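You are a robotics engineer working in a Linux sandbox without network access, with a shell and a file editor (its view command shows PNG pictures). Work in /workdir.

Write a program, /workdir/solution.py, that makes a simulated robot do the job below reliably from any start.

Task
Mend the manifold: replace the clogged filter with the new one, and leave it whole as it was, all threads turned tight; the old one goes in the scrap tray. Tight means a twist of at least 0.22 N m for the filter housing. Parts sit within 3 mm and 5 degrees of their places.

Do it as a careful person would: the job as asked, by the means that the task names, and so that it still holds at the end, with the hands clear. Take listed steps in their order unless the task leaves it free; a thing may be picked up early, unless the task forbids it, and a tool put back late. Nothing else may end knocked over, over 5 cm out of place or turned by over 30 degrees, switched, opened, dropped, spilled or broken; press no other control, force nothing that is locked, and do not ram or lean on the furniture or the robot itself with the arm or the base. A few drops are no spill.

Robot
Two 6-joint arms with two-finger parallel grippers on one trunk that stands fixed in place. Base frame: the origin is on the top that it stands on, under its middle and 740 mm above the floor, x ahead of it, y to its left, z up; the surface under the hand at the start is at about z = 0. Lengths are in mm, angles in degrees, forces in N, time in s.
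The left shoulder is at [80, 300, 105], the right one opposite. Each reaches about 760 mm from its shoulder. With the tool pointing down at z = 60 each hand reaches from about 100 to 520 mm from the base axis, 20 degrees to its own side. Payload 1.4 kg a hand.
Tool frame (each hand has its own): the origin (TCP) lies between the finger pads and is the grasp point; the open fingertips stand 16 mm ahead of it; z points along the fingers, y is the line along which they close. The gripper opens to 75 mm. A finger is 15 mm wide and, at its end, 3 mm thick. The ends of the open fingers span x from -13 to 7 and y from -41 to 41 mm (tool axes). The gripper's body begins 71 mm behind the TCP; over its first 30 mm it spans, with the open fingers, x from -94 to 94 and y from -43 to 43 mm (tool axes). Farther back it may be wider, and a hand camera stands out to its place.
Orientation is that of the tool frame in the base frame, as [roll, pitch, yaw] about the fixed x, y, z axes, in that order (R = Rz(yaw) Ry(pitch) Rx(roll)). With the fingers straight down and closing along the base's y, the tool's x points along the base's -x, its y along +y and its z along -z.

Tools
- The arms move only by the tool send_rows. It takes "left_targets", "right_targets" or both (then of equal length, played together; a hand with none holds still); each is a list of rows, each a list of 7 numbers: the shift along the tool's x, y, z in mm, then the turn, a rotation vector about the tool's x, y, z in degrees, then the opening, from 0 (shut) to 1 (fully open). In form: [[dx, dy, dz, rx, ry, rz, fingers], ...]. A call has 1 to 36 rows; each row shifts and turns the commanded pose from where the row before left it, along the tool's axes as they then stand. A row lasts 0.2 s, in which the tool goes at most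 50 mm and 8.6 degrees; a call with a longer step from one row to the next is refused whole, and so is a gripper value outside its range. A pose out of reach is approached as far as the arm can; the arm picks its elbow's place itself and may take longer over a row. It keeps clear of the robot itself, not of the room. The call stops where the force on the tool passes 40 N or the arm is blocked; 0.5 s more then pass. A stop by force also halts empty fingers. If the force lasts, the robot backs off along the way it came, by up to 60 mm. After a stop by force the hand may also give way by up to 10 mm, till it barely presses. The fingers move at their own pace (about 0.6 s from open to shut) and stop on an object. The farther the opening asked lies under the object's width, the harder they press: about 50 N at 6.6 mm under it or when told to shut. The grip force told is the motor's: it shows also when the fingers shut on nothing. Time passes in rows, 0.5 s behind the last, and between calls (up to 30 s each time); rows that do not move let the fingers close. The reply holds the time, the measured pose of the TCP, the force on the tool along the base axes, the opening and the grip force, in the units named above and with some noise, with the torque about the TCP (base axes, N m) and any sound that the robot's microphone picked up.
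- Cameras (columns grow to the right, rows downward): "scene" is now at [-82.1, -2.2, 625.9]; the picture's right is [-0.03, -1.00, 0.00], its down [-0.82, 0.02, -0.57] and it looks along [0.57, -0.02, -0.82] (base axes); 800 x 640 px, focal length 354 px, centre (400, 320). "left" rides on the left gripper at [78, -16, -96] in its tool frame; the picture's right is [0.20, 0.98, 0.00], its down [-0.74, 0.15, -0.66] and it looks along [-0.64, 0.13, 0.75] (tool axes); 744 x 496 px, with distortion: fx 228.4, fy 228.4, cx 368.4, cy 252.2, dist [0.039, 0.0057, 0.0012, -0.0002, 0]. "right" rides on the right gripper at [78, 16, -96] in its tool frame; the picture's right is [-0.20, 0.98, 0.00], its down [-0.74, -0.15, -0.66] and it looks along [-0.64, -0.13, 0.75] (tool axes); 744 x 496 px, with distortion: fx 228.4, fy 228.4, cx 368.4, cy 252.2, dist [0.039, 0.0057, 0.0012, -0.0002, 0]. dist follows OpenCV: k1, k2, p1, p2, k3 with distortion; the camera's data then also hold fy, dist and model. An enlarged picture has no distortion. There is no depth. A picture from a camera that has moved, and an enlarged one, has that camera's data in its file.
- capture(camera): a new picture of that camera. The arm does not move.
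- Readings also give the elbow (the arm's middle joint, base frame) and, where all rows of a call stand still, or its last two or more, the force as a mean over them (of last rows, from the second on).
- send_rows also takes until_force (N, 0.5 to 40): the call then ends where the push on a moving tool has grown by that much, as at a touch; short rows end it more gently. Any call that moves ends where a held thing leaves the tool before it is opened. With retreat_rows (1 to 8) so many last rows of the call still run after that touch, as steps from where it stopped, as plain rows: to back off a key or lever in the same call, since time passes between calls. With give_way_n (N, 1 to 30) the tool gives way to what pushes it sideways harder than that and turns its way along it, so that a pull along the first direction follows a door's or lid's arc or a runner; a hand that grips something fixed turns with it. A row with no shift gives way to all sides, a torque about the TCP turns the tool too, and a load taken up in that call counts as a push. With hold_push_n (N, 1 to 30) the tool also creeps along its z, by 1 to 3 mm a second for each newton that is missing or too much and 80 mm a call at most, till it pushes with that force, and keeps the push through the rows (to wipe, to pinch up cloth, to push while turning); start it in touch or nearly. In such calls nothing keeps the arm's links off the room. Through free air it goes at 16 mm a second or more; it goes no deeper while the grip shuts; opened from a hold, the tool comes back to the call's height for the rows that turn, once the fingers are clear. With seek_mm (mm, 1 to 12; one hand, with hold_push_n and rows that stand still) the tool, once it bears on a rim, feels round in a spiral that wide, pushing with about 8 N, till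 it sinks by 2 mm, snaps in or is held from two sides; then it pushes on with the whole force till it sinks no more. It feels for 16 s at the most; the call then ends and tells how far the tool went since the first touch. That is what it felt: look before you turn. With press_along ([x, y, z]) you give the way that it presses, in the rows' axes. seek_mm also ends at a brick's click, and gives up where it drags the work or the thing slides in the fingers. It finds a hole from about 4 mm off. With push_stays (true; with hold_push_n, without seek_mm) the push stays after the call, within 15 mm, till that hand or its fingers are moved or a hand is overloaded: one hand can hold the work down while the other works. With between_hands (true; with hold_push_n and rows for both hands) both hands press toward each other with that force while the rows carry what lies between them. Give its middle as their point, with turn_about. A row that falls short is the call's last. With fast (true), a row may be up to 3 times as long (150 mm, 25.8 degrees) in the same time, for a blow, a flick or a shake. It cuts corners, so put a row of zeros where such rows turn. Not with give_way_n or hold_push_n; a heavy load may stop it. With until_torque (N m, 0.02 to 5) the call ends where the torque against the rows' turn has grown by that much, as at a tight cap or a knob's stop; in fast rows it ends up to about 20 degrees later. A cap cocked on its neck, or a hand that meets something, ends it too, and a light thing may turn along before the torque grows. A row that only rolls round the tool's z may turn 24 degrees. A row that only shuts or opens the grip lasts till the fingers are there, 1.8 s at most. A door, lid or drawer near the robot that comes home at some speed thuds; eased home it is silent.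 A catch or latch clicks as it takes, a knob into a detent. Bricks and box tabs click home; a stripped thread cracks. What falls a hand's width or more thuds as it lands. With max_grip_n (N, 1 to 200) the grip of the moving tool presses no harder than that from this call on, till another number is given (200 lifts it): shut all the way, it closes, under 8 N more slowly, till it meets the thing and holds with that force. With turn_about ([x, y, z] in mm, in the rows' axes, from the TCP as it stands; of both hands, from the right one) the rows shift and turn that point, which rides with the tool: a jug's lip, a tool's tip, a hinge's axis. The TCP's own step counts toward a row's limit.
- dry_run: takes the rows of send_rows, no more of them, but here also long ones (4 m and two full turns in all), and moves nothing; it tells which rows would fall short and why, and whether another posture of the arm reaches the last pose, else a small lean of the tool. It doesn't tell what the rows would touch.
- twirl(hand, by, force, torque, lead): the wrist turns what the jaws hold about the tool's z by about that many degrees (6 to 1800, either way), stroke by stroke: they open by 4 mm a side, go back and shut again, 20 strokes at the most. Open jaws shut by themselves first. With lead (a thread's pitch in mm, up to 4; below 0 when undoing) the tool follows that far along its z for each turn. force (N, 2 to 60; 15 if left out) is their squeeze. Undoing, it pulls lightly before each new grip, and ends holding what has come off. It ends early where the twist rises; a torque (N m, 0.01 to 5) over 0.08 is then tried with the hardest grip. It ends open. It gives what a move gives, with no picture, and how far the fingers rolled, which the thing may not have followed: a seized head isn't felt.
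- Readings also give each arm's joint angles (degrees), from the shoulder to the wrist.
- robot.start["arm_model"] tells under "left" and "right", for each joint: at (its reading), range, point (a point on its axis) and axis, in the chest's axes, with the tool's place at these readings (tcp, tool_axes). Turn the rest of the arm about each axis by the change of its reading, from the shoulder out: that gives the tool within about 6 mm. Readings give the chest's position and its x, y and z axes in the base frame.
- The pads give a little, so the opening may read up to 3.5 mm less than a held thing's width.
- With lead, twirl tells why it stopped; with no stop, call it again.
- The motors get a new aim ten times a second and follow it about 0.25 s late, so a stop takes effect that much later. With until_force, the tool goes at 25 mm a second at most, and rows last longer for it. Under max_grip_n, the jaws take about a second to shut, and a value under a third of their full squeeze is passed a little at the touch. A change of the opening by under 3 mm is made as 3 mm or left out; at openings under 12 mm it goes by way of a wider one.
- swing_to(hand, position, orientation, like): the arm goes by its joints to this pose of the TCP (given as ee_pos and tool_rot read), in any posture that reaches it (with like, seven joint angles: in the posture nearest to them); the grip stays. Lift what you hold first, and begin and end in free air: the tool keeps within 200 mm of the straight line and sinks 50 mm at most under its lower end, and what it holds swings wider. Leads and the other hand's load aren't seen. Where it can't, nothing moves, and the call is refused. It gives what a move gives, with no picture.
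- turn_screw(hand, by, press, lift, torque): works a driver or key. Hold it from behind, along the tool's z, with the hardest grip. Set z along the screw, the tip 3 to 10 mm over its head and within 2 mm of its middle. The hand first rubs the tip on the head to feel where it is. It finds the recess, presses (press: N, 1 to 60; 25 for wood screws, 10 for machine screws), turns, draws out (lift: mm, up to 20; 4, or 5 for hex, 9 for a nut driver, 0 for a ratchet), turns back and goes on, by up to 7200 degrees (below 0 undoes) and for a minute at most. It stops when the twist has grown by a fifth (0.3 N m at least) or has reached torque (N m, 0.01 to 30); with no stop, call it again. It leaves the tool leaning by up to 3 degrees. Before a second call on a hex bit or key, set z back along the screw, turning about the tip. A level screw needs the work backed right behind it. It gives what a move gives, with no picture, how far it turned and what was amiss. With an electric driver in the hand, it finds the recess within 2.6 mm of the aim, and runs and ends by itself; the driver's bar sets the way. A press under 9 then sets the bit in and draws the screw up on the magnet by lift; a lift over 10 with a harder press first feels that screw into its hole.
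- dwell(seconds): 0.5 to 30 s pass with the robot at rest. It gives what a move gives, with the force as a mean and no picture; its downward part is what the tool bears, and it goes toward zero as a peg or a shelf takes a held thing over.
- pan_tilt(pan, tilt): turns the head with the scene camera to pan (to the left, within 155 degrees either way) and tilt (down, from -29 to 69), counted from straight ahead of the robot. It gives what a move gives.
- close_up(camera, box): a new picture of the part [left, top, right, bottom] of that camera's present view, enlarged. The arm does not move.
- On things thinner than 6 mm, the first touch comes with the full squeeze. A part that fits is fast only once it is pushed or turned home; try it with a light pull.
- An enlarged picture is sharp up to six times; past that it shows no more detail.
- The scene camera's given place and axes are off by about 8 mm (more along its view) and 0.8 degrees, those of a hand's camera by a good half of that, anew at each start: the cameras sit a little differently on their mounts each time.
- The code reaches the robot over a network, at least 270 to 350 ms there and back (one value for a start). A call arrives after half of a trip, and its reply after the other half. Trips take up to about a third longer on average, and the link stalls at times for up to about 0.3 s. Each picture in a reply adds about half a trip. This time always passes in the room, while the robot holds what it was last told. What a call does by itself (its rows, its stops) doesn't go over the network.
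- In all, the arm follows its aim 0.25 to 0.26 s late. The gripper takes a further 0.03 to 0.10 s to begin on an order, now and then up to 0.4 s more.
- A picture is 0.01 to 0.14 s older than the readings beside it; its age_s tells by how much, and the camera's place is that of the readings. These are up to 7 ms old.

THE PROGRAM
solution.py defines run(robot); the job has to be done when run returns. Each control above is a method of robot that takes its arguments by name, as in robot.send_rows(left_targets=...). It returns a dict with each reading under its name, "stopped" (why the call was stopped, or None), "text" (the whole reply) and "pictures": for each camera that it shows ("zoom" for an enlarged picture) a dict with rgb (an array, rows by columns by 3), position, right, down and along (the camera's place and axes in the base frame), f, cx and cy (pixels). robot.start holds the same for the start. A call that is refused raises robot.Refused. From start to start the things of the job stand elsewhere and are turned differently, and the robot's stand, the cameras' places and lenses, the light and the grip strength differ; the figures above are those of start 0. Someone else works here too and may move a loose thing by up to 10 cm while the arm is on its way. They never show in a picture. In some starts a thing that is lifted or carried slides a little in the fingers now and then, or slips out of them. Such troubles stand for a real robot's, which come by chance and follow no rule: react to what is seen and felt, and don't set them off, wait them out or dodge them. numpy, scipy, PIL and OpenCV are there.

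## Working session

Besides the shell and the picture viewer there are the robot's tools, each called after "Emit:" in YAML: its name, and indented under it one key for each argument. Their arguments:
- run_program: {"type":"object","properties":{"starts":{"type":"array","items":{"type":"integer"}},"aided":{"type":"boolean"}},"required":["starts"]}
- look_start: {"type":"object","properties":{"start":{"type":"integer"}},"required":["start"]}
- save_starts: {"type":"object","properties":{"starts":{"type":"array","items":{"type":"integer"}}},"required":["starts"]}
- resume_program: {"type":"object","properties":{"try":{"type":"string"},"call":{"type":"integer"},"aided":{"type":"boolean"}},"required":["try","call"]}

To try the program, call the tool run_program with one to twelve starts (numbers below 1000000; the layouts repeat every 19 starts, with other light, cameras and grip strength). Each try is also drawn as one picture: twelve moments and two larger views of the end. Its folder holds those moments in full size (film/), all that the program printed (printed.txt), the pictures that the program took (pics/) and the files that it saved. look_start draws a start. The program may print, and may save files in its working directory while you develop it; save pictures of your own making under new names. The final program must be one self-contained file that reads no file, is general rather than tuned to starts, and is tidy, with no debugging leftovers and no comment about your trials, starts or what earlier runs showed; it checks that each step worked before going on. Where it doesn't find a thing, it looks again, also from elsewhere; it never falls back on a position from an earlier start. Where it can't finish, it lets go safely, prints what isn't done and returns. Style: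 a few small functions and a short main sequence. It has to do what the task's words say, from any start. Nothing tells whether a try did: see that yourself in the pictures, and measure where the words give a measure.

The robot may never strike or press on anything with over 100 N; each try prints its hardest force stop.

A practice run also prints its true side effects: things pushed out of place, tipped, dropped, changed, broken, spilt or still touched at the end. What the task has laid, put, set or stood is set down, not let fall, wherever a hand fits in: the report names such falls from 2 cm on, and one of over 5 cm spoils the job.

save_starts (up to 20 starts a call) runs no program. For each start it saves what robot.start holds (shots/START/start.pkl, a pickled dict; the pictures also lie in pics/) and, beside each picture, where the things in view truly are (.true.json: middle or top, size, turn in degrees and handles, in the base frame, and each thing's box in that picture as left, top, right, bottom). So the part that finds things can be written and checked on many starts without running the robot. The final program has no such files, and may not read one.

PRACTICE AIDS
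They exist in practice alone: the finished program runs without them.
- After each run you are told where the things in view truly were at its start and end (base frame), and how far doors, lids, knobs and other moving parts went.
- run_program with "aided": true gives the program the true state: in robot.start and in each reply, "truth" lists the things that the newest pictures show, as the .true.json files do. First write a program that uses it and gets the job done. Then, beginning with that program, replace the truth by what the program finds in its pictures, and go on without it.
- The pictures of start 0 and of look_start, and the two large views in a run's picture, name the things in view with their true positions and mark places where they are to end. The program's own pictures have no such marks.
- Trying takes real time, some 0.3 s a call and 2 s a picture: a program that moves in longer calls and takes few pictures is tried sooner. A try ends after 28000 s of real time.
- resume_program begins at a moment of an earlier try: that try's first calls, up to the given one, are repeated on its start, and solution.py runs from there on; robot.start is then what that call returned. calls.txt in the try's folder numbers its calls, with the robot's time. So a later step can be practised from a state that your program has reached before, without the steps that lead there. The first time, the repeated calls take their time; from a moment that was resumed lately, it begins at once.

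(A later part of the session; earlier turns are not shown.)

```bash
cd /workdir && cat head.py geom.py shapes.py models.py vision.py
```

```text
"""Changes the manifold's filter: housing off, stopper and old filter out, new filter and stopper in, housing on."""
from contextlib import suppress
from operator import itemgetter

import cv2
import numpy as np
from scipy.ndimage import distance_transform_edt, maximum_filter
from scipy.optimize import least_squares
from scipy.spatial import ConvexHull
from scipy.spatial.transform import Rotation

# ---------------------------------------------------------------- poses (4 x 4, mm and degrees)

UP = np.array([0., 0., 1.])


def pose(at=(0, 0, 0), turn=(0, 0, 0)):
    T = np.eye(4)
    T[:3, :3], T[:3, 3] = Rotation.from_rotvec(np.array(turn, float), degrees=True).as_matrix(), at
    return T


def apply(T, points):
    return np.asarray(points, float) @ T[:3, :3].T + T[:3, 3]


def rotvec(T):
    return Rotation.from_matrix(T[:3, :3]).as_rotvec(degrees=True)


def nudged(T, shift=(0, 0, 0), turn=(0, 0, 0), about=None):
    """T turned about a point (its own origin by default) and shifted, along the base axes."""
    about = T[:3, 3] if about is None else about
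    return pose(about + shift, turn) @ pose(-about) @ T


def swing(a, b):
    """The shortest turn that takes the unit vector a to b."""
    axis = np.cross(a, b)
    return axis * np.degrees(np.arctan2(norm(axis), a @ b)) / max(norm(axis), 1e-9)


def heading(v):
    return np.degrees(np.arctan2(v[1], v[0]))


inv, norm, first = np.linalg.inv, np.linalg.norm, itemgetter(0)


def camera_pose(picture):
    T = pose(picture["position"])
    T[:3, :3] = Rotation.from_matrix(np.transpose([picture[key] for key in ("right", "down", "along")])).as_matrix()
    return T


def squared(grip):
    """A round part's pose in the tool's frame, spun about its axis so that its y is nearest the tool's."""
    return grip @ pose(turn=(heading(grip[1, :3]) - 90) * UP)

# ---------------------------------------------------------------- shapes
# A model is a list of convex solids (points, tint). The tint weighs red, green and blue so that the solid
# stands out from its surroundings; METAL takes any edge, and None marks a solid that only hides others.

BLUE, YELLOW, RED, ORANGE, OLIVE = (-1, 0, 1), (1, 0, -1), (1, -1, 0), (.2, .8, -1), (-.25, 1.25, -1)
DARK, METAL = (-.4, -.4, -.4), (0, 0, 0)


def turned(tint, *profile):
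    """A solid of revolution about z through the given (radius, height) pairs."""
    a = np.linspace(0, 2 * np.pi, 36, endpoint=False)
    return np.concatenate([np.c_[r * np.cos(a), r * np.sin(a), 0 * a + z] for r, z in profile]), tint


def boxed(tint, *levels):
    """A solid through rectangles (x from, x to, y from, y to, height)."""
    return np.array([(x, y, z) for x0, x1, y0, y1, z in levels for x in (x0, x1) for y in (y0, y1)], float), tint


def placed(model, T):
    return [(apply(T, points), tint) for points, tint in model]


def cover(model):
    return [(points, None) for points, _ in model]


def corners(model):
    return np.concatenate([points for points, _ in model])


def middle(model):
    points = corners([solid for solid in model if solid[1] is not None])
    return (points.min(0) + points.max(0)) / 2


def faces(points):
    """The planes that bound a solid: outward normals and offsets."""
    planes = ConvexHull(points).equations
    return planes[:, :3], planes[:, 3]


def fingers(width):
    """The two fingertips, and the rest of the fingers as covers, in the tool's frame."""
    return [solid for y, k in ((-width / 2, -1), (width / 2, 1)) for solid in (
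        boxed(DARK, (-7, 4, y, y + 2.9 * k, 16), (-24.5, 4.3, y, y + 6.3 * k, -4)),
        boxed(None, (-25, 5, y - 0.5 * k, y + 7 * k, -2), (-25, 20, y, y + 30 * k, -60)))]


BRASS, BOLT = [turned(YELLOW, (9.5, 45), (9.5, 53.4)), turned(YELLOW, (6.2, 53.4), (6.2, 69.1))], [turned(YELLOW, (4.4, 12), (4.4, 17))]
BODY = [boxed(BLUE, (-79.8, 79.8, -59.3, 59.3, 1), (-79.8, 79.8, -59.3, 59.3, 11.7)),
        boxed(METAL, (-44.5, 44.5, -30.8, 30.8, 11.7), (-44.5, 44.5, -30.8, 30.8, 50.2)),
        *(solid for k in (-90, 90) for solid in placed(BRASS, pose((0, 0, 31), (0, k, 0)))),
        *(solid for x in (-62.6, 62.6) for y in (-42.4, 42.4) for solid in placed(BOLT, pose((x, y, 0))))]
POST = [turned(METAL, (18.7, 50.5), (18.7, 65.5)), turned(METAL, (8.6, 65.5), (8.6, 112), (3.9, 121))]
SHELL = [turned(DARK, (24.8, 0), (24.8, 15), (23.4, 18)), turned(DARK, (23.4, 15), (23.4, 60)),
         turned(DARK, (23.4, 58), (24.8, 60), (24.8, 98.6), (22.1, 104))]
PLUG = [turned(ORANGE, (7.2, 0), (9, 3), (9, 9)), turned(ORANGE, (13.3, 9), (13.3, 20.4), (12.8, 21))]
BASIN = [boxed(RED, *((-x, x, -y, y, z) for x, y in ((75, 50), (72, 57), (65, 60)) for z in (1, 30)))]
# ---------------------------------------------------------------- seeing

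SURE, CELL = 0.45, 4.
TABLE = np.moveaxis(np.mgrid[-40:620:CELL, -640:640:CELL, 0:1][..., 0], 0, -1)


class View:
    """A picture with its camera, which may be moved from its given place."""

    def __init__(self, picture, moved=np.eye(4)):
        self.rgb = picture["rgb"].astype(np.float32)
        self.eye = apply(moved, picture["position"])
        self.axes = np.array([picture["right"], picture["down"], picture["along"]]) @ moved[:3, :3].T
        self.f, self.centre = picture["f"], np.array([picture["cx"], picture["cy"]]) - 0.5
        self.bulge = picture.get("dist", (0, 0))[:2]
        self.size = np.array(self.rgb.shape[1::-1])
        self.smooth = {}

    def stretch(self, xy):
        r2 = np.minimum((xy ** 2).sum(-1, keepdims=True), 5)
        return 1 + self.bulge[0] * r2 + self.bulge[1] * r2 ** 2

    def depth(self, point):
        return max((point - self.eye) @ self.axes[2], 50)

    def project(self, points):
        d = (points - self.eye) @ self.axes.T
        xy = d[..., :2] / np.maximum(d[..., 2:], 5)
        return self.centre + self.f * xy * self.stretch(xy)

    def ray(self, uv):
        """The step along the sight line of a pixel that leads 1 mm deeper."""
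        xy = flat = (uv - self.centre) / self.f
        for _ in range(6):
            xy = flat / self.stretch(xy)
        return np.append(xy, 1) @ self.axes

    def box(self, points, margin):
        """The part of the picture, at least a sixth as wide, that holds points with a margin (mm) around them."""
        uv = self.project(points).clip(0, self.size)
        span = np.ptp(uv, axis=0) + 2 * margin * self.f / self.depth(points.mean(0))
        size = self.size * np.clip((span / self.size).max(), 1 / 6, 1)
        corner = ((uv.min(0) + uv.max(0) - size) / 2).clip(0, self.size - size)
        return [int(c) for c in (*corner, *(corner + size))]

    def hues(self, height=0.):
        """The table seen from above, at a height: red and blue against green, and brightness, less the bare table's."""
        uv = self.project(TABLE + height * UP).astype(np.float32)
        red, green, blue = np.moveaxis(np.log(10 + cv2.remap(self.rgb, uv, None, cv2.INTER_LINEAR)), -1, 0)
        hues = np.stack([red - green, blue - green, green], -1)
        shown = ((uv > 1) & (uv < self.size - 2)).all(-1)
        inner = shown & (np.abs(TABLE[..., :2] - (250, 0)) < (200, 400)).all(-1)
        return np.where(shown[..., None], hues - np.median(hues[inner], 0), 5)

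    def contrast(self, uv, normals, tints, blur):
        """By how much the inner side of an outline at uv has more of its tint than the outer side."""
        if blur not in self.smooth:
            self.smooth[blur] = cv2.GaussianBlur(self.rgb, (0, 0), 0.7 * blur)
        inner, outer = (cv2.remap(self.smooth[blur], (uv + s * blur * normals).astype(np.float32), None,
                                  cv2.INTER_LINEAR, borderMode=cv2.BORDER_REPLICATE) for s in (-1, 1))
        hue = (np.log((inner + 10) / (outer + 10)) * tints).sum(-1)
        return 160 * norm(inner - outer, axis=-1) / ((inner + outer).mean(-1) + 40) * np.where(tints.any(-1), np.tanh(hue / 0.15), 0.5)


def crossed(eye, spots, points):
    """Where the sight lines to spots enter a solid, as a share of the way there (infinite if they miss it)."""
    normals, offsets = faces(points)
    rate = (spots - eye) @ normals.T + 1e-9
    crossing = -(normals @ eye + offsets + 0.3) / rate
    entry = np.where(rate < 0, crossing, 0).max(1)
    return np.where(entry < np.where(rate > 0, crossing, np.inf).min(1), entry, np.inf)


def outline(view, solids, spacing):
    """Points, outward normals in the picture and tints along the visible outlines of solids."""
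    found, owners = [], []
    for i, (points, tint) in enumerate(solids):
        if tint is not None:
            uv = view.project(points)
            ring = cv2.convexHull(uv.astype(np.float32), returnPoints=False)[:, 0]
            ring = np.append(ring, ring[0])
            sides = np.diff(uv[ring], axis=0)
            lengths = norm(sides, axis=1) + 1e-9
            run = np.append(0, np.cumsum(lengths))
            at = np.arange(spacing / 2, min(run[-1], 6000), spacing)
            normals = (sides[:, ::-1] * [1, -1] / lengths[:, None])[np.searchsorted(run, at) - 1]
            spots = np.stack([np.interp(at, run, c) for c in points[ring].T], 1)
            found.append(np.c_[spots, normals, np.tile(tint, (len(at), 1))])
            owners += [i] * len(at)
    spots, normals, tints = np.split(np.concatenate(found), [3, 5], axis=1)
    pixels = view.project(spots)
    seen = ((pixels > 4) & (pixels < view.size - 5)).all(1)
    for i, (points, tint) in enumerate(solids):
        rest = seen & (np.array(owners) != i)
        blends = (tints[rest] == tint).all(1) & (tint != METAL)
        seen[rest] = crossed(view.eye, spots[rest], points) >= np.where(blends, np.inf, 1)
    return spots[seen], normals[seen], tints[seen]


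def edges(view, spots, normals, tints, reach):
    """For each outline point, the nearest clear edge along its normal: pixel, offset and weight."""
    offsets, uv = np.linspace(-reach, reach, 25), view.project(spots)
    strength = view.contrast(uv[:, None] + offsets[:, None] * normals[:, None], normals[:, None], tints[:, None],
                             max(1, round(reach / 6)))
    before, peak, after = strength[:, :-2], strength[:, 1:-1], strength[:, 2:]
    weight = np.tanh(peak / 15) * (peak > np.maximum(before, after).clip(0))
    offset = offsets[1:-1] + (after - before) / np.maximum(2 * peak - before - after, 1e-3) * reach / 24
    best = np.arange(len(uv)), (weight * np.abs(peak) ** 0.3 * np.exp(-2 * (offsets[1:-1] / reach) ** 2)).argmax(1)
    offset = offset[best].clip(-reach, reach)
    return uv + offset[:, None] * normals, offset, weight[best]


def slide(view, model, T, doubt, covers):
    """How well a model's outline can lie on edges when it is shifted across the view by up to doubt, and that pose."""
    about = apply(T, middle(model))
    depth, uv = view.depth(about), view.project(about)
    scale = view.f / depth
    spots, normals, tints = outline(view, placed(model, T) + covers, max(2, 3.5 * scale))
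    line = np.linspace(-doubt, doubt, 31) * scale
    shifts = np.stack(np.meshgrid(line, line), -1).reshape(-1, 2)
    if len(spots) < 6:
        return 0, T
    strength = view.contrast(view.project(spots) + shifts[:, None], normals, tints, max(1, round(doubt * scale / 15)))
    scores = np.tanh(strength / 25).sum(1) / (len(spots) + 5) * (1 - 0.15 * (norm(shifts, axis=1) / line[-1]) ** 2)
    return scores.max(), nudged(T, depth * (view.ray(uv + shifts[scores.argmax()]) - view.ray(uv)))


def refine(view, model, guess, doubt, lean, covers):
    """The share of a model's outline that lies on edges once it is drawn onto them, and that pose."""
    T, centre = guess, middle(model)
    scale = view.f / view.depth(apply(T, centre))
    spacing = np.clip(1.5 * scale, 2, 6)
    fewest = norm(np.ptp(corners(model), axis=0)) * scale / spacing
    for reach in np.maximum(min(doubt, 8) * np.array([1, .7, .4, .25, .12, 0, 0]) * scale, 2.5):
        spots, normals, tints = outline(view, placed(model, T) + covers, spacing)
        if len(spots) < 12:
            return 0, guess
        about = apply(T, centre)
        targets, offset, weight = edges(view, spots, normals, tints, reach)

        def misfit(x):
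            move = nudged(np.eye(4), x[:3], x[3:], about)
            gap = ((view.project(apply(move, spots)) - targets) * normals).sum(1) / (0.25 * reach)
            return np.r_[weight * gap / np.sqrt(1 + np.abs(gap)) / (1 + gap ** 2) ** 0.2,
                         (apply(move, about) - apply(guess, centre)) / 8, 2 * rotvec(move @ T @ inv(guess)) / lean]

        x = least_squares(misfit, np.zeros(6), max_nfev=12, ftol=1e-3).x
        T = nudged(T, x[:3], x[3:], about)
    return weight @ np.exp(-(offset / max(1.8, 0.45 * scale)) ** 4) / max(len(spots), fewest), T


def fit(view, model, guesses, doubt, lean=5., covers=()):
    """How well a model shows in a picture (0 to 1) and its pose there.

    doubt (mm) and lean (degrees) tell how far off the guesses may be; covers are solids that may hide it.
    """
    covers, tries = list(covers), []
    for T in guesses:
        sight = apply(T, middle(model)) - view.eye
        for deeper in (0,) if doubt < 0.07 * norm(sight) else (0, -0.5 * doubt, 0.5 * doubt):
            tries.append(slide(view, model, nudged(T, deeper * sight / norm(sight)), doubt, covers))
    tries = sorted(tries, key=first, reverse=True)[:3]
    best = max((refine(view, model, T, doubt, lean, covers) for _, T in tries), key=first)
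    return max(best, fit(view, model, best[1:], doubt / 2, lean, covers), key=first) if doubt > 20 else best
```

```bash
cd /workdir && cat things.py arm.py hand.py
```

```text
# ---------------------------------------------------------------- the things

PITCH, THREAD = 1.5, 6.


class Mishap(Exception):
    """A step did not go as meant; it may be tried again after a new look."""


class Stuck(Exception):
    """The job cannot be finished."""


class Thing:
    """Something on the table: its model, its hue (as in View.hues), the size of that colour, and its last seen pose."""

    def __init__(self, name, model, hue, size):
        self.name, self.model, self.hue, self.size, self.pose = name, model, np.array(hue), size, None

    def rests(self):
        return [pose(turn=yaw * UP) for yaw in range(0, 180, 15)]

    def rest_at(self, spot, attitude):
        """The pose with the given attitude, its middle over spot and its lowest point at spot's height."""
        points = corners(placed(self.model, attitude))
        return pose(spot - [*apply(attitude, middle(self.model))[:2], points[:, 2].min()]) @ attitude

    def settle(self, T, eye):
        """Takes the pose T, as seen from eye; what is nearly flat on the table is taken to be so."""
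        axis, centre = T[:3, 2], apply(T, middle(self.model))
        level = UP * np.sign(axis[2]) if abs(axis[2]) > 0.7 else axis * (1, 1, 0) / norm(axis[:2])
        if axis @ level > 0.98:
            T = nudged(T, turn=swing(axis, level), about=centre)
        foot = corners(placed(self.model, T))[:, 2].min()
        self.pose = nudged(T, (centre - eye) / (eye - centre)[2] * (foot - np.clip(foot, 0, 8))) if foot < 25 else T


class Part(Thing):
    """A round part, its foot at its origin, that belongs on the manifold.

    seat: the height of its foot there; stops: heights at which it is lined up on its way down;
    hold, bite: the height on its axis that is gripped, and how far ahead of the TCP; squeeze: the grip in N.
    """

    def __init__(self, name, model, hue, size, seat, stops, hold, bite, squeeze):
        super().__init__(name, model, hue, size)
        self.seat, self.stops, self.hold, self.bite, self.squeeze = seat, stops, hold, bite, squeeze
        self.width, self.length = np.ptp(corners(model), axis=0)[1:]
        self.askew = False

    def rests(self):
        lying = [pose(turn=yaw * UP) @ pose(turn=(0, 90, 0)) for yaw in range(0, 360, 20)]
        return [pose(), pose(turn=(0, 180, 0))] + lying


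class Filter(Part):
    """A filter looks alike from both ends: the upper or the far end counts as its top at first, and stays so."""

    def __init__(self, name, ends, mesh, hue, size):
        model = [turned(ends, (13.5, 0), (13.5, 9)), turned(mesh, (13, 9), (13, 61)), turned(ends, (13.5, 61), (13.5, 70)),
                 turned(DARK, (9.4, 0), (9.4, 0.1)), turned(DARK, (9.4, 69.9), (9.4, 70))]
        super().__init__(name, model, hue, size, seat=66, stops=(130,), hold=56, bite=5, squeeze=20)

    def settle(self, T, eye):
        top = UP if abs(T[2, 2]) > 0.7 else (1, 0, 0) if self.pose is None else self.pose[:3, 2] - (0.1, 0, 0)
        super().settle(T if T[:3, 2] @ top > 0 else T @ pose(self.length * UP, (0, 180, 0)), eye)


class Housing(Part):
    """The housing; slack is how far it is screwed out (mm), as counted from the strokes."""

    def __init__(self):
        super().__init__("housing", SHELL, (-0.03, 0.07, -1.1), 55, seat=52, stops=(160, 76), hold=72, bite=0, squeeze=200)
        self.slack, self.tight = 0., True

    def screw(self, slack, tight=False):
        self.seat += np.clip(slack, 0, THREAD) - np.clip(self.slack, 0, THREAD)
        self.slack, self.tight = slack, tight


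class Manifold(Thing):
    """The manifold with the parts that sit on it."""

    def __init__(self, *stack):
        super().__init__("manifold", None, (-0.24, 0.13, -0.6), 110)
        self.carry(stack)

    def seat(self, part):
        return self.pose @ pose(part.seat * UP)

    def carry(self, stack):
        self.stack = list(stack)
        self.model = BODY + POST + [solid for part in self.stack for solid in placed(part.model, pose(part.seat * UP))]

    def lose(self, part):
        self.carry([other for other in self.stack if other is not part])

# ---------------------------------------------------------------- arms and hands

POLE = (-10, 0, 0), (-30, 0, 400)


def tool(azimuth, tilt):
    """The tool pointing down, its fingertips swung out toward azimuth by tilt; the camera is on the other side."""
    return pose(turn=azimuth * UP) @ pose(turn=(0, 180 - tilt, 0))


def hull(width):
    """Points on the outside of a gripper that is opened to width, in the tool's frame; the first four are its tips."""
    y = width / 2
    return [(x, k * side, z) for xs, side, z in (
        ((-7, 4), y + 3, 16), ((-28, 8), y + 7, -8), ((-52, -20, 15), y + 12, -31), ((-94, -45, 0, 45, 94), 40, -75),
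        ((-45, 45, 94), 35, -112), ((-45, 45), 45, -160), ((-45, 45), 45, -210)) for x in xs for k in (-1, 1)]


def distance(points, a, b):
    """How near points come to the line from a to b."""
    along = np.subtract(b, a)
    shares = np.clip((points - a) @ along / (along @ along), 0, 1)
    return norm(points - a - np.outer(shares, along), axis=1).min()


def rows_between(A, B, pace):
    """The rows that it takes from A to B, at pace mm and at 7.5 degrees a row."""
    return max(norm(B[:3, 3] - A[:3, 3]) / pace, norm(rotvec(inv(A) @ B)) / 7.5)


class Arm:
    """The joints of one arm; their turns count from the angles at the start."""

    def __init__(self, start, side):
        model, moving = start["arm_model"][side], [0, 1, 3, 4, 5, 6]
        zero, limits, self.axes, points = (np.array(model[key], float)[moving] for key in ("at", "range", "axis", "point"))
        limits[2] = 20, 142  # the elbow is neither stretched out nor folded onto the upper arm
        self.limits, self.points = limits.T - zero, points + start["chest position"]
        self.tool = pose(np.add(model["tcp"], start["chest position"]))
        self.tool[:3, :3] = np.transpose(model["tool_axes"])
        self.base = self.points[0] * [1, 1, 0]
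        self.other_arm = (self.base + np.array([(0, 0, 0), (50, 0, 370)])) * [1, -1, 1]

    def forward(self, turns):
        """The tool's pose, the joints' axes and their places."""
        T, lines = np.eye(4), []
        for axis, point, turn in zip(self.axes, self.points, turns):
            lines.append((T[:3, :3] @ axis, apply(T, point)))
            T = T @ nudged(np.eye(4), turn=turn * axis, about=point)
        return T @ self.tool, *np.swapaxes(lines, 0, 1)

    def joints(self, T):
        """The turns that bring the tool nearest to T."""
        turns = np.array([heading(T[:3, 3] - self.base), 0, 0, 0, 0, 0])
        for _ in range(20):
            now, axes, points = self.forward(turns)
            gap = np.r_[T[:3, 3] - now[:3, 3], 3 * rotvec(T @ inv(now))]
            if norm(gap) < 1:
                break
            rates = np.c_[np.radians(np.cross(axes, now[:3, 3] - points)), 3 * axes]
            step = np.linalg.solve(rates @ rates.T + 0.05 * np.eye(6), rates @ gap)
            turns = (turns + step * min(1, 35 / np.abs(step).max())).clip(*self.limits)
        return turns

    def margin(self, T):
        """The room that the arm has with the tool at T: degrees to its limits, or half the mm to the robot itself."""
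        turns, points = self.joints(T), apply(T, hull(75))
        now, _, (_, shoulder, elbow, *_) = self.forward(turns)
        links = ((self.base, shoulder, 60), (shoulder, elbow, 50), (*POLE, 55), (*self.other_arm, 90))
        body = min(distance(points, a, b) - thick for a, b, thick in links)
        return min(np.abs(self.limits - turns).min(), body / 2, 40 - 100 * rows_between(now, T, 10))

    def highest(self, T, rise):
        """T raised by rise, or by as much of it as the arm has room for."""
        least, done = min(5, self.margin(T) - 1), 0
        for step in rise / 2 ** np.arange(6):
            if done < rise and self.margin(nudged(T, (done + step) * UP)) > least:
                done += step
        return nudged(T, done * UP)

    def post(self, azimuth, radius, height, tilt=30):
        """An easy pose: the tool is swung outward from the arm's base."""
        return pose(self.base + apply(pose(turn=azimuth * UP), (radius, 0, height))) @ tool(azimuth, tilt)

    def sweep(self, A, B):
        """Poses, about a row apart, through which the joints take the tool evenly from A to B."""
        ends = self.joints(A), self.joints(B)
        rough = [self.forward(turns)[0] for turns in np.linspace(*ends, 11)]
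        count = 2 + int(11 * max(rows_between(*pair, 36) for pair in zip(rough, rough[1:])))
        return [self.forward(turns)[0] for turns in np.linspace(*ends, count)[1:-1]] + [B]

    def route(self, A, B, level):
        """The way from A to B: the direct sweep, or one by easy poses at a level if that is too low or too tight."""
        line = self.sweep(A, B)
        if all(T[2, 3] > level - 25 and self.margin(T) > 2 for T in line[:-1]):
            return line
        hubs = [self.highest(self.post(heading(away), np.clip(norm(away[:2]), 250, 480), 150), level - 150)
                for away in (A[:3, 3] - self.base, B[:3, 3] - self.base)]
        return self.sweep(A, hubs[0]) + self.sweep(*hubs) + self.sweep(hubs[1], B)



class Hand(Arm):
    """An arm with its gripper and camera. Its poses are in the frame of its own readings.

    aim: the commanded pose; grip: the held part's pose in the tool's frame;
    offset: where it sees things, against where the head does; snags: poses that it failed to get to;
    overreached: how many rows fell short since the commanded pose was last known for sure.
    """

    def __init__(self, robot, side):
        super().__init__(robot.start, side)
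        self.robot, self.side, self.opening, self.held, self.grip = robot, side, 1., None, None
        self.read(robot.start)
        self.aim, self.first_pose, self.camera = self.pose, self.pose, robot.start["pictures"][side]
        self.lens_shift, self.lens_quality, self.offset = np.zeros(3), 0, np.zeros(3)
        self.outward, self.snags, self.overreached = np.sign(self.base[1]), [], 0
        self.home = self.post(35 * self.outward, 245, 220)

    def read(self, reply):
        at, angles, force, moment, self.width = (
            reply[f"{self.side}_{key}"] for key in ("ee_pos", "tool_rot", "force", "moment", "gripper_width"))
        self.pose = pose(at, Rotation.from_euler("xyz", angles, degrees=True).as_rotvec(degrees=True))
        self.push, self.twist = force[2], moment[2]

    def follow(self, poses, **options):
        """Takes the commanded pose through poses, one a row; tells whether it got to the end."""
        rows, aim = [], self.aim
        for T in poses[:36]:
            step = inv(aim) @ T
            shift, turn = step[:3, 3].round(1), rotvec(step).round(2)
            rows.append([*shift.tolist(), *turn.tolist(), self.opening])
            aim = aim @ pose(shift, turn)
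        reply, self.aim = self.robot.send_rows(**{f"{self.side}_targets": rows}, **options), aim
        return self.finish(reply) and (len(poses) <= 36 or self.follow(poses[36:], **options))

    def finish(self, reply):
        self.read(reply)
        self.overreached += "out of reach" in reply["text"]
        short = reply["stopped"] or "out of reach" in reply["text"]
        if short:
            self.aim = self.pose
        if self.held and self.width < self.held.width - 8:
            part, self.held = self.held, None
            raise Mishap(f"the {part.name} slipped out of the fingers")
        return not short

    def move(self, *poses, pace=20., **options):
        """Takes the commanded pose straight from one of poses to the next, by at most pace mm a row."""
        return self.follow([nudged(A, share * (B - A)[:3, 3], share * rotvec(B @ inv(A)))
                            for A, B in zip((self.aim, *poses), poses)
                            for share in np.linspace(0, 1, 2 + int(rows_between(A, B, pace)))[1:]], **options)

    def held_up(self, T):
        self.snags.append(T)
        self.move(self.pose)
        raise Mishap(f"the {self.side} hand was held up")

    def travel(self, T, level):
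        """Goes to T: up to a level, across, and down."""
        start, end = (self.highest(P, level - P[2, 3]) for P in (self.aim, T))
        if start[2, 3] > self.aim[2, 3] + 2:
            self.move(start, pace=25)
        if not self.move(*self.route(self.aim, end, level), pace=36) or end[2, 3] > T[2, 3] and not self.move(T, pace=25):
            self.held_up(T)

    def swing_home(self):
        angles = Rotation.from_matrix(self.home[:3, :3]).as_euler("xyz", degrees=True)
        reply = self.robot.swing_to(hand=self.side, position=self.home[:3, 3].tolist(), orientation=angles.tolist(),
                                    like=list(self.robot.start["arm_model"][self.side]["at"]))
        self.aim, self.overreached = self.home, 0
        self.finish(reply)

    def rise(self, by):
        return self.move(nudged(self.aim, by * UP))

    def reach(self, T, within=1.2, pace=20.):
        """Brings the measured pose to T, making up for sag and friction."""
        for _ in range(6):
            shift, turn = T[:3, 3] - self.pose[:3, 3], rotvec(T @ inv(self.pose))
            if max(norm(shift), norm(turn)) < within:
                return
            went = self.move(nudged(self.aim, shift, turn), pace=pace)
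            if norm(((self.aim if went else T) - self.pose)[:3, 3]) > (32 if went else 8):
                self.held_up(T)

    def lower(self, depth):
        """Goes down in steps, by depth at most; tells whether something bears the hand."""
        heights = [np.inf, self.pose[2, 3]]
        while heights[1] - heights[-1] < depth:
            stopped = not self.rise(-4)
            if stopped or heights[-2] - self.pose[2, 3] < 3 and self.push > 4:
                self.rise(0 if stopped else 5)
                return True
            heights.append(self.pose[2, 3])
        return False

    def open(self, width=75.):
        self.held, self.opening = None, min(width / 75, 1.)
        self.move(self.aim)

    def shut_on(self, part):
        self.opening = 0.
        self.move(self.aim, max_grip_n=part.squeeze)
        if not -6 < self.width - part.width < 3:
            raise Mishap(f"the fingers missed the {part.name}")
        self.held = part

    def view(self, points, margin):
        """An enlarged picture of points from this hand's camera; the hand's pose is renewed with it."""
        now = self.pose @ pose(-self.lens_shift) @ inv(self.first_pose)
        box = View(self.camera, now).box(points, margin)
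        picture = self.robot.close_up(camera=self.side, box=box)["pictures"]["zoom"]
        self.pose = camera_pose(picture) @ inv(camera_pose(self.camera)) @ self.first_pose
        return View(picture, pose(-self.pose[:3, :3] @ self.lens_shift))

    def calibrate(self):
        """Finds how far the camera sits off its given place, from where it sees the fingertips."""
        model = fingers(self.width)
        view = self.view(apply(self.pose, corners(model[::2])), 15)
        quality, T = fit(view, model, [self.pose], 18, lean=0.1)
        if quality > self.lens_quality:
            self.lens_quality, self.lens_shift = quality, self.lens_shift + (inv(self.pose) @ T)[:3, 3]

    def see(self, thing, guess, doubt, view=None, covers=()):
        """The pose of a thing that is expected within doubt of guess, or failing that a little farther off."""
        view = view or self.view(apply(guess, corners(thing.model)), doubt + 15)
        covers = [*covers, *placed(cover(fingers(self.width + 2 * bool(self.held))), self.pose)]
        if self.held not in (None, thing):
            covers += placed(cover(self.held.model), self.pose @ self.grip)
        for wider in (0, 10, 20) if doubt < 20 else (0, 10):
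            quality, T = fit(view, thing.model, [guess], doubt + wider, 5 + wider / 2, covers)
            if quality > SURE:
                return T
        raise Mishap(f"the {thing.name} is not where it was")

    def see_held(self, view=None, covers=()):
        """Renews the pose of the held part in the fingers."""
        T = self.see(self.held, self.pose @ self.grip, 5, view, covers)
        self.grip = squared(inv(self.pose) @ T)
```

```bash
cd /workdir && cat bench.py job.py
```

```text
# ---------------------------------------------------------------- the bench: finding things and making room


def blobs(view, thing):
    """Places on the table that have a thing's colour and size, the likeliest first."""
    height = min(thing.size / 2, 12)
    spread = max(0.45 * norm(thing.hue[:2]), 0.08)
    like = np.exp(-(((view.hues(height) - thing.hue) / (spread, spread, 0.7)) ** 2).sum(-1))
    near, around = (cv2.GaussianBlur(like, (0, 0), k * thing.size / CELL) for k in (0.3, 0.9))
    score = near - around
    peaks = (score == maximum_filter(score, int(1.5 * max(thing.size, 30) / CELL))) & (score > 0.03)
    return TABLE[peaks][np.argsort(-score[peaks])[:6]]


class Bench:
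    """The robot and the things of the job; unsure is a part that may or may not be on the manifold."""

    def __init__(self, robot):
        self.robot, self.hands = robot, [Hand(robot, "left"), Hand(robot, "right")]
        self.housing = Housing()
        self.stopper = Part("stopper", PLUG, (0.75, -0.65, -0.3), 26, seat=127, stops=(150, 142), hold=22, bite=9, squeeze=20)
        self.old = Filter("old filter", OLIVE, OLIVE, (0.09, -0.24, -0.25), 34)
        self.new = Filter("new filter", BLUE, None, (-0.22, 0.42, -0.1), 20)
        self.manifold = Manifold(self.old, self.stopper, self.housing)
        self.tray = Thing("scrap tray", BASIN, (0.94, -0.07, -0.6), 130)
        self.scene, self.unsure, self.scrapped = None, None, False

    def loose(self):
        """The things that are neither on the manifold nor in a hand."""
        away = self.manifold.stack + [hand.held for hand in self.hands]
        return [thing for thing in (self.tray, self.old, self.new, self.stopper, self.housing) if thing not in away]

    def solids(self, *but):
        """All that is known to be on the table, but for some things."""
        things = [thing for thing in (self.manifold, *self.loose()) if thing not in but and thing.pose is not None]
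        return [solid for thing in things for solid in placed(thing.model, thing.pose)]

    def go_over(self, hand, T):
        """Takes a hand to T over all things; the other hand makes way first."""
        if rows_between(hand.aim, T, 7.5) < 0.2:
            return
        for other in self.hands:
            if other is not hand and T is not hand.home:
                self.go_over(other, other.home)
        hand.travel(T, self.safe_level(hand, T))

    def safe_level(self, hand, T):
        """The height at which a hand, with what it holds, passes over the things between it and T."""
        lowest = apply(hand.grip, corners(hand.held.model)) if hand.held else 20 * UP
        below = max(np.max(-lowest @ P[2, :3]) for P in (hand.aim, T, hand.home))
        points = corners(self.solids() or BODY)
        bearings = [heading(P[:3, 3] - hand.base) for P in (hand.aim, T)]
        angles = heading((points - hand.base).T)
        near = (angles > min(bearings) - 25) & (angles < max(bearings) + 25)
        return points[near, 2].max(initial=30) + below + 35

    def get_ready(self):
        for hand in self.hands:
            hand.calibrate()
            self.go_over(hand, hand.home)
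            hand.calibrate()

    def clear_hands(self):
        """Takes both hands out of the way; only a part that is off the manifold stays in the fingers."""
        for hand in self.hands:
            if hand.opening == 0 and hand.held in (None, *self.manifold.stack):
                hand.open(hand.width + 26)
        for hand in sorted(self.hands, key=lambda hand: abs(hand.pose[1, 3])):
            if hand.overreached < 4:
                self.go_over(hand, hand.home)
            if hand.overreached:
                hand.swing_home()

    def look(self, camera):
        return View(self.robot.capture(camera=camera)["pictures"][camera])

    def views(self, thing):
        """Pictures of the table with their cameras' names: from the head, then from the hands, the nearer one first."""
        yield "scene", self.scene
        for hand in self.hands[::1 if thing.pose is not None and thing.pose[1, 3] > 0 else -1]:
            for azimuth in (-10, -50, 60):
                self.go_over(hand, hand.post(azimuth * hand.outward, 245, 205, tilt=20))
                for camera in ("scene", hand.side):
                    yield camera, self.look(camera)

    def candidates(self, thing):
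        """Guesses at a thing's pose, each set with an enlarged picture of the place."""
        for camera, view in self.views(thing):
            last = [] if thing.pose is None else [[thing.pose]]
            for guesses in last + [[thing.rest_at(spot, rest) for rest in thing.rests()] for spot in blobs(view, thing)]:
                points = np.concatenate([apply(T, corners(thing.model)) for T in guesses])
                yield View(self.robot.close_up(camera=camera, box=view.box(points, 35))["pictures"]["zoom"]), guesses
            yield None, None

    def find(self, thing):
        """Looks for a thing where it last was, then all over the table. Gives the picture that shows it best."""
        best = 0, None, None
        for zoom, guesses in self.candidates(thing):
            if zoom:
                best = max(best, (*fit(zoom, thing.model, guesses, 42, lean=10), zoom), key=first)
            if best[0] > SURE + 0.15 * bool(zoom):
                thing.settle(best[1], best[2].eye)
                return best[2]
        raise Stuck(f"the {thing.name} is not to be seen")

    def survey(self):
        """Clears the hands and finds all things anew."""
        self.clear_hands()
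        self.scene, manifold, part = self.look("scene"), self.manifold, self.unsure
        manifold.lose(part)
        zoom = self.find(manifold)
        if part in self.loose() and fit(zoom, part.model, [manifold.seat(part)], 12, 10)[0] > SURE:
            manifold.carry(manifold.stack + [part])
        self.unsure = None
        for thing in self.loose():
            if not (self.scrapped and thing in (self.tray, self.old)):
                self.find(thing)
        if self.old in self.loose():
            inside = apply(inv(self.tray.pose) @ self.old.pose, middle(self.old.model))
            self.scrapped |= (np.abs(inside) < (65, 50, 45)).all()

    def free_spot(self, part, hand):
        """A bare place on the table, easy to reach for a hand and clear of the other things."""
        hues = cv2.medianBlur(self.scene.hues().astype(np.float32), 5)
        bare = (norm(hues[..., :2], axis=-1) < 0.09) & (np.abs(hues[..., 2] + 0.25) < 0.75)
        for points, _ in self.solids(part):
            cells = (points[:, 1::-1] - TABLE[0, 0, 1::-1]) / CELL
            bare &= cv2.fillConvexPoly(np.ones(bare.shape, np.uint8), cv2.convexHull(cells.astype(np.int32)), 0) > 0
        score = np.minimum(CELL * distance_transform_edt(bare), 45 + part.width / 2)
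        for measure, best, slack, weight in ((TABLE[..., 0], 255, 85, 1), (TABLE[..., 1], 0, 440, 0.3),
                                             (norm(TABLE - hand.base, axis=-1), 380, 50, 0.15),
                                             (norm(TABLE - self.manifold.pose[:3, 3], axis=-1), 0, 0, 0.01)):
            score -= weight * np.maximum(np.abs(measure - best) - slack, 0)
        return TABLE.reshape(-1, 3)[score.argmax()]

# ---------------------------------------------------------------- planning grips

STROKE = 90


def ease(hand, poses, width, solids):
    """Above 0 if the tool can take these poses, clear of the table and of solids; the larger the better."""
    points, T = np.concatenate([apply(T, hull(width)) for T in poses]), poses[0]
    room = min([30, 3 * points[4:, 2].min()] + [(points @ normals.T + offsets).max(1).min() for normals, offsets in solids])
    if room < 3 or points[:4, 2].min() < -5 or hand.margin(T) < 4:
        return 0
    joints, away = min(30, *(hand.margin(T) for T in poses)), T[:3, 3] - hand.base
    odd = 0.06 * norm(rotvec(T @ inv(tool(heading(away), 30)))) + 0.04 * max(norm(away[:2]) - 400, 0)
    odd += 0.1 * max(points[:, 0].max() - max(T[0, 3] + 60, 340), 0)
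    snags = sum(norm((P - T)[:2, 3]) < 60 and norm(rotvec(P @ inv(T))) < 25 for P in hand.snags)
    return (joints > 4) * max(min(room, 3 * joints) + 0.05 * (room + joints) - odd, 0.1) / 4 ** snags


def grips(bench, hand, part):
    """Tool poses that can take a part where it rests, each with its ease."""
    mounted, axis = part in bench.manifold.stack, part.pose[:3, 2]
    ways = [(azimuth, 30) for azimuth in range(0, 360, 10)] if abs(axis[2]) > 0.7 else [
        (heading(axis) + end, tilt) for end in (0, 180) for tilt in (38, 30, 15, 0)]
    at = apply(part.pose, (part.hold if axis[2] > -0.7 else min(part.hold, 32)) * UP)
    floor = corners(placed(part.model, part.pose))[:, 2].min()
    solids = [faces(points) for points, _ in (
        bench.solids(bench.manifold) + placed(BODY, bench.manifold.pose) if mounted else bench.solids(part))]
    for way in ways:
        G = pose(at) @ tool(*way) @ pose((2, 0, -part.bite))
        G = nudged(G, max(0, floor + 3.5 - apply(G, [(-7, 0, 16), (4, 0, 16)])[:, 2].min()) * UP)
        poses = [G, nudged(G, (part.stops[0] - part.seat + 15 if mounted else 60) * UP)]
        if mounted and part is bench.housing:
            poses += [nudged(G, 30 * UP, k * STROKE / 2 * UP) for k in (-1, 1)]
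        yield ease(hand, poses, part.width + 26, solids), hand, G


def stances(hand, part, grip, spot, leans, rise, solids):
    """Poses at spot, leaning by one of leans, that a hand can give a part with this grip, each with its ease.

    For a part that lies on the table it counts most that its top points to the arm, so that it can be stood up.
    """
    solids = [faces(points) for points, _ in solids]
    inward = (hand.base - spot) / norm(hand.base - spot)
    for lean in leans:
        for azimuth in range(0, 360, 8):
            T = part.rest_at(spot, pose(turn=azimuth * UP) @ pose(turn=(0, lean, 0)))
            G = T @ inv(grip)
            sees_seat = -0.7 < G[2, 0] < (0 if part.length > part.width else 1)
            score = (spot[2] < 30 or sees_seat) and ease(hand, [G, nudged(G, rise * UP)], part.width + 16, solids)
            yield score + (score > 6 and abs(lean) == 90) * 80 * min(1 + T[:3, 2] @ inward, 1.2), T


def plan(bench, part, goal):
    """A hand, its pose on the part and the part's end pose, for a goal that gives each hand's stances; or None."""
    holding = [(1, hand, None) for hand in bench.hands if hand.held is part]
    if part in bench.manifold.stack:
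        part.pose = bench.manifold.seat(part)
    ways = holding or sorted((way for hand in bench.hands for way in grips(bench, hand, part)), key=first, reverse=True)
    tried, plans = [], []
    for score, hand, G in ways:
        grip = hand.grip if G is None else squared(inv(G) @ part.pose)
        if score > 0 and not any(hand is other and norm((grip - like)[:3, :3]) < 0.1 for other, like in tried):
            tried.append((hand, grip))
            plans += [(score * there, hand, G, T) for there, T in stances(hand, part, grip, *goal(hand)) if there > 0]
    return max(plans, key=first)[1:] if plans else None


# ---------------------------------------------------------------- taking and leaving parts


def close_in(bench, hand, part, G):
    """Brings the open fingers round a part by sight, to the pose G that was planned for it. Gives the pose reached."""
    mounted = part in bench.manifold.stack
    thing = bench.manifold if mounted else part
    relative, T = inv(thing.pose) @ G, nudged(thing.pose, hand.offset)
    over = corners(placed(part.model, part.pose))[:, 2].max() + 48 - G[2, 3]
    bench.go_over(hand, hand.highest(T @ relative, over))
    hand.open(part.width + 30)
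    for rise, doubt in ((over - 26, 35), (0, 12), (0, 6)):
        T = hand.see(thing, T, doubt)
        hand.reach(nudged(T @ relative, rise * UP), within=1.2 + doubt // 10)
    if mounted:
        hand.offset = apply(T, 130 * UP) - apply(thing.pose, 130 * UP)
    hand.grip = squared(inv(hand.pose) @ T @ inv(thing.pose) @ part.pose)
    return T @ relative


def filter_came_along(hand):
    """Whether the stem of the held stopper is still hidden."""
    stem, head = placed(PLUG, hand.pose @ hand.grip)
    return fit(hand.view(stem[0], 15), [stem], [np.eye(4)], 2, covers=cover([head]))[0] < SURE / 2


def take(bench, hand, part, G):
    """Grips a part and lifts it straight up, till it is clear of the manifold if it sat on it."""
    G, mounted = close_in(bench, hand, part, G), part in bench.manifold.stack
    height = part.stops[0] - part.seat if mounted else 35
    if mounted and part is bench.housing:
        unscrew(hand, part, G)
    else:
        hand.shut_on(part)
    bench.manifold.lose(part)
    part.askew = False
    for share in (0.5, 1) if height > 40 else (1,):
        hand.reach(nudged(G, share * height * UP), within=5, pace=12)
    hand.see_held()
    if mounted and part is bench.stopper and filter_came_along(hand):
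        hand.lower(2 * height)
        hand.open(part.width + 30)
        raise Mishap("the filter came up with the stopper")


def set_down(bench, hand, T, into=None):
    """Sets the held part down at the pose T, on the table by touch or into a thing by sight, and lets go."""
    part, seen = hand.held, pose(hand.offset)
    bench.go_over(hand, hand.highest(seen @ T @ inv(hand.grip), 80 if into else 50))
    if into:
        seen = hand.see(into, seen @ into.pose, 35) @ inv(into.pose)
    with suppress(Mishap):
        hand.see_held()
    hand.reach(nudged(seen @ T @ inv(hand.grip), (10 if into else 26) * UP), within=3)
    if not hand.lower(10 if into else 60) and not into:
        raise Mishap(f"nothing bore the {part.name} where it was to be set down")
    part.pose = inv(seen) @ hand.pose @ hand.grip
    hand.open(part.width + 24)
    hand.rise(45)


def sight(bench, hand, M, doubt):
    """The manifold's pose and the held part's pose on it, from one picture."""
    points = np.r_[apply(M, corners(POST + BODY[1:2])), apply(hand.pose @ hand.grip, corners(hand.held.model))]
    view = hand.view(points, doubt + 5)
    hand.see_held(view, placed(cover(bench.manifold.model), M) if doubt < 10 else ())
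    M = hand.see(bench.manifold, M, doubt, view)
    return M, inv(M) @ hand.pose @ hand.grip


def line_up(bench, hand, M, P):
    """Brings the held part by sight to the pose P on the manifold's axis. Gives the manifold's pose as seen."""
    for _ in range(5):
        hand.reach(M @ P @ inv(hand.grip), within=1)
        M, now = sight(bench, hand, M, 5)
        if norm(now[:2, 3]) < 1.2 and abs(now[2, 3] - P[2, 3]) < 3 and norm(now[:2, 2]) < 0.03:
            break
    return M


def seated(part, P, slack=3.):
    """Whether the pose P on the manifold is within slack mm of a part's seat, for all that a picture can tell."""
    return norm(P[:2, 3]) < 7 and -6 < P[2, 3] - part.seat < slack and P[2, 2] > np.cos(np.radians(2 * slack))


def insert(bench, hand, M, spin):
    """Lowers the held part onto its seat. Gives the manifold's pose as seen."""
    part = hand.held
    for _ in range(4):
        for height, below in zip(part.stops, (*part.stops[1:], part.seat - 15)):
            M = line_up(bench, hand, M, pose(height * UP) @ spin)
            if hand.lower(height - below - 3):
                break
        M, now = sight(bench, hand, M, 5)
        if seated(part, now, 4):
            return M
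        hand.rise(part.stops[0] - now[2, 3])
    raise Mishap(f"the {part.name} does not go onto its seat")


def check_seat(bench, hand, part, M):
    """Looks whether a part that was let go sits as it should, and counts it to the manifold."""
    manifold, P = bench.manifold, M @ pose(part.seat * UP)
    manifold.lose(part)
    part.askew = True
    view = hand.view(np.r_[apply(M, corners(BODY[1:2])), apply(P, corners(part.model))], 15)
    P = hand.see(part, P, 6, view, placed(cover(manifold.model), M))
    M = hand.see(manifold, M, 6, view, placed(cover(part.model), P))
    if not seated(part, inv(M) @ P):
        raise Mishap(f"the {part.name} sits askew")
    part.askew = False
    manifold.carry(manifold.stack + [part])


# ---------------------------------------------------------------- the thread


def regrip(hand, housing, G, way):
    """Grips the housing for a stroke, to undo it (way 1) or do it up (-1). G is the grip, less the housing's height."""
    start = nudged(G, housing.seat * UP, -way * STROKE / 2 * UP)
    hand.open()
    hand.move(start)
    hand.reach(start, within=5)
    hand.shut_on(housing)
    if norm((hand.pose - start)[:2, 3]) > 8:
        raise Mishap("the manifold has shifted")
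    housing.screw(housing.slack + way * PITCH * STROKE / 360)


def comes_free(hand):
    """Pulls lightly upward; goes back if the hand does not follow."""
    start = hand.pose
    for pull in (22, 32, 42):
        hand.move(nudged(start, pull * UP))
        risen = hand.pose[2, 3] - start[2, 3]
        if risen > 14 and hand.push > -15:
            return True
        if hand.push < (-10 if risen < 5 else -15):
            break
    hand.move(start)
    return False


def unscrew(hand, housing, G):
    """Undoes the housing stroke by stroke, and tries to lift it once the thread should be nearly out."""
    G = nudged(G, -housing.seat * UP)
    while housing.slack < 2 * THREAD:
        limit = 0.3 if housing.slack > PITCH / 3 else 1.5
        regrip(hand, housing, G, 1)
        turned_freely = hand.move(nudged(hand.aim, turn=STROKE * UP), until_torque=limit)
        if (housing.slack > 0.9 * THREAD or not turned_freely) and comes_free(hand):
            return housing.screw(THREAD)
    raise Stuck("the housing does not come off")


def screw_on(hand, housing, G):
    """Does the housing up in whole strokes till it is snug, then in small steps till it is tight."""
    G, snug = nudged(G, -housing.seat * UP), False
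    while housing.slack > -THREAD / 2:
        regrip(hand, housing, G, -1)
        end = nudged(hand.aim, turn=-STROKE * UP)
        if not snug and hand.move(end, until_torque=0.22) and hand.twist < 0.25:
            continue
        while rotvec(hand.aim @ inv(end))[2] > 2:
            hand.move(nudged(hand.aim, turn=-3 * UP))
            if hand.twist > 0.55:
                hand.move(nudged(hand.aim, turn=3 * UP))
                return housing.screw(0, tight=True)
        snug = hand.twist > 0.2
    raise Stuck("the housing does not get tight")
```

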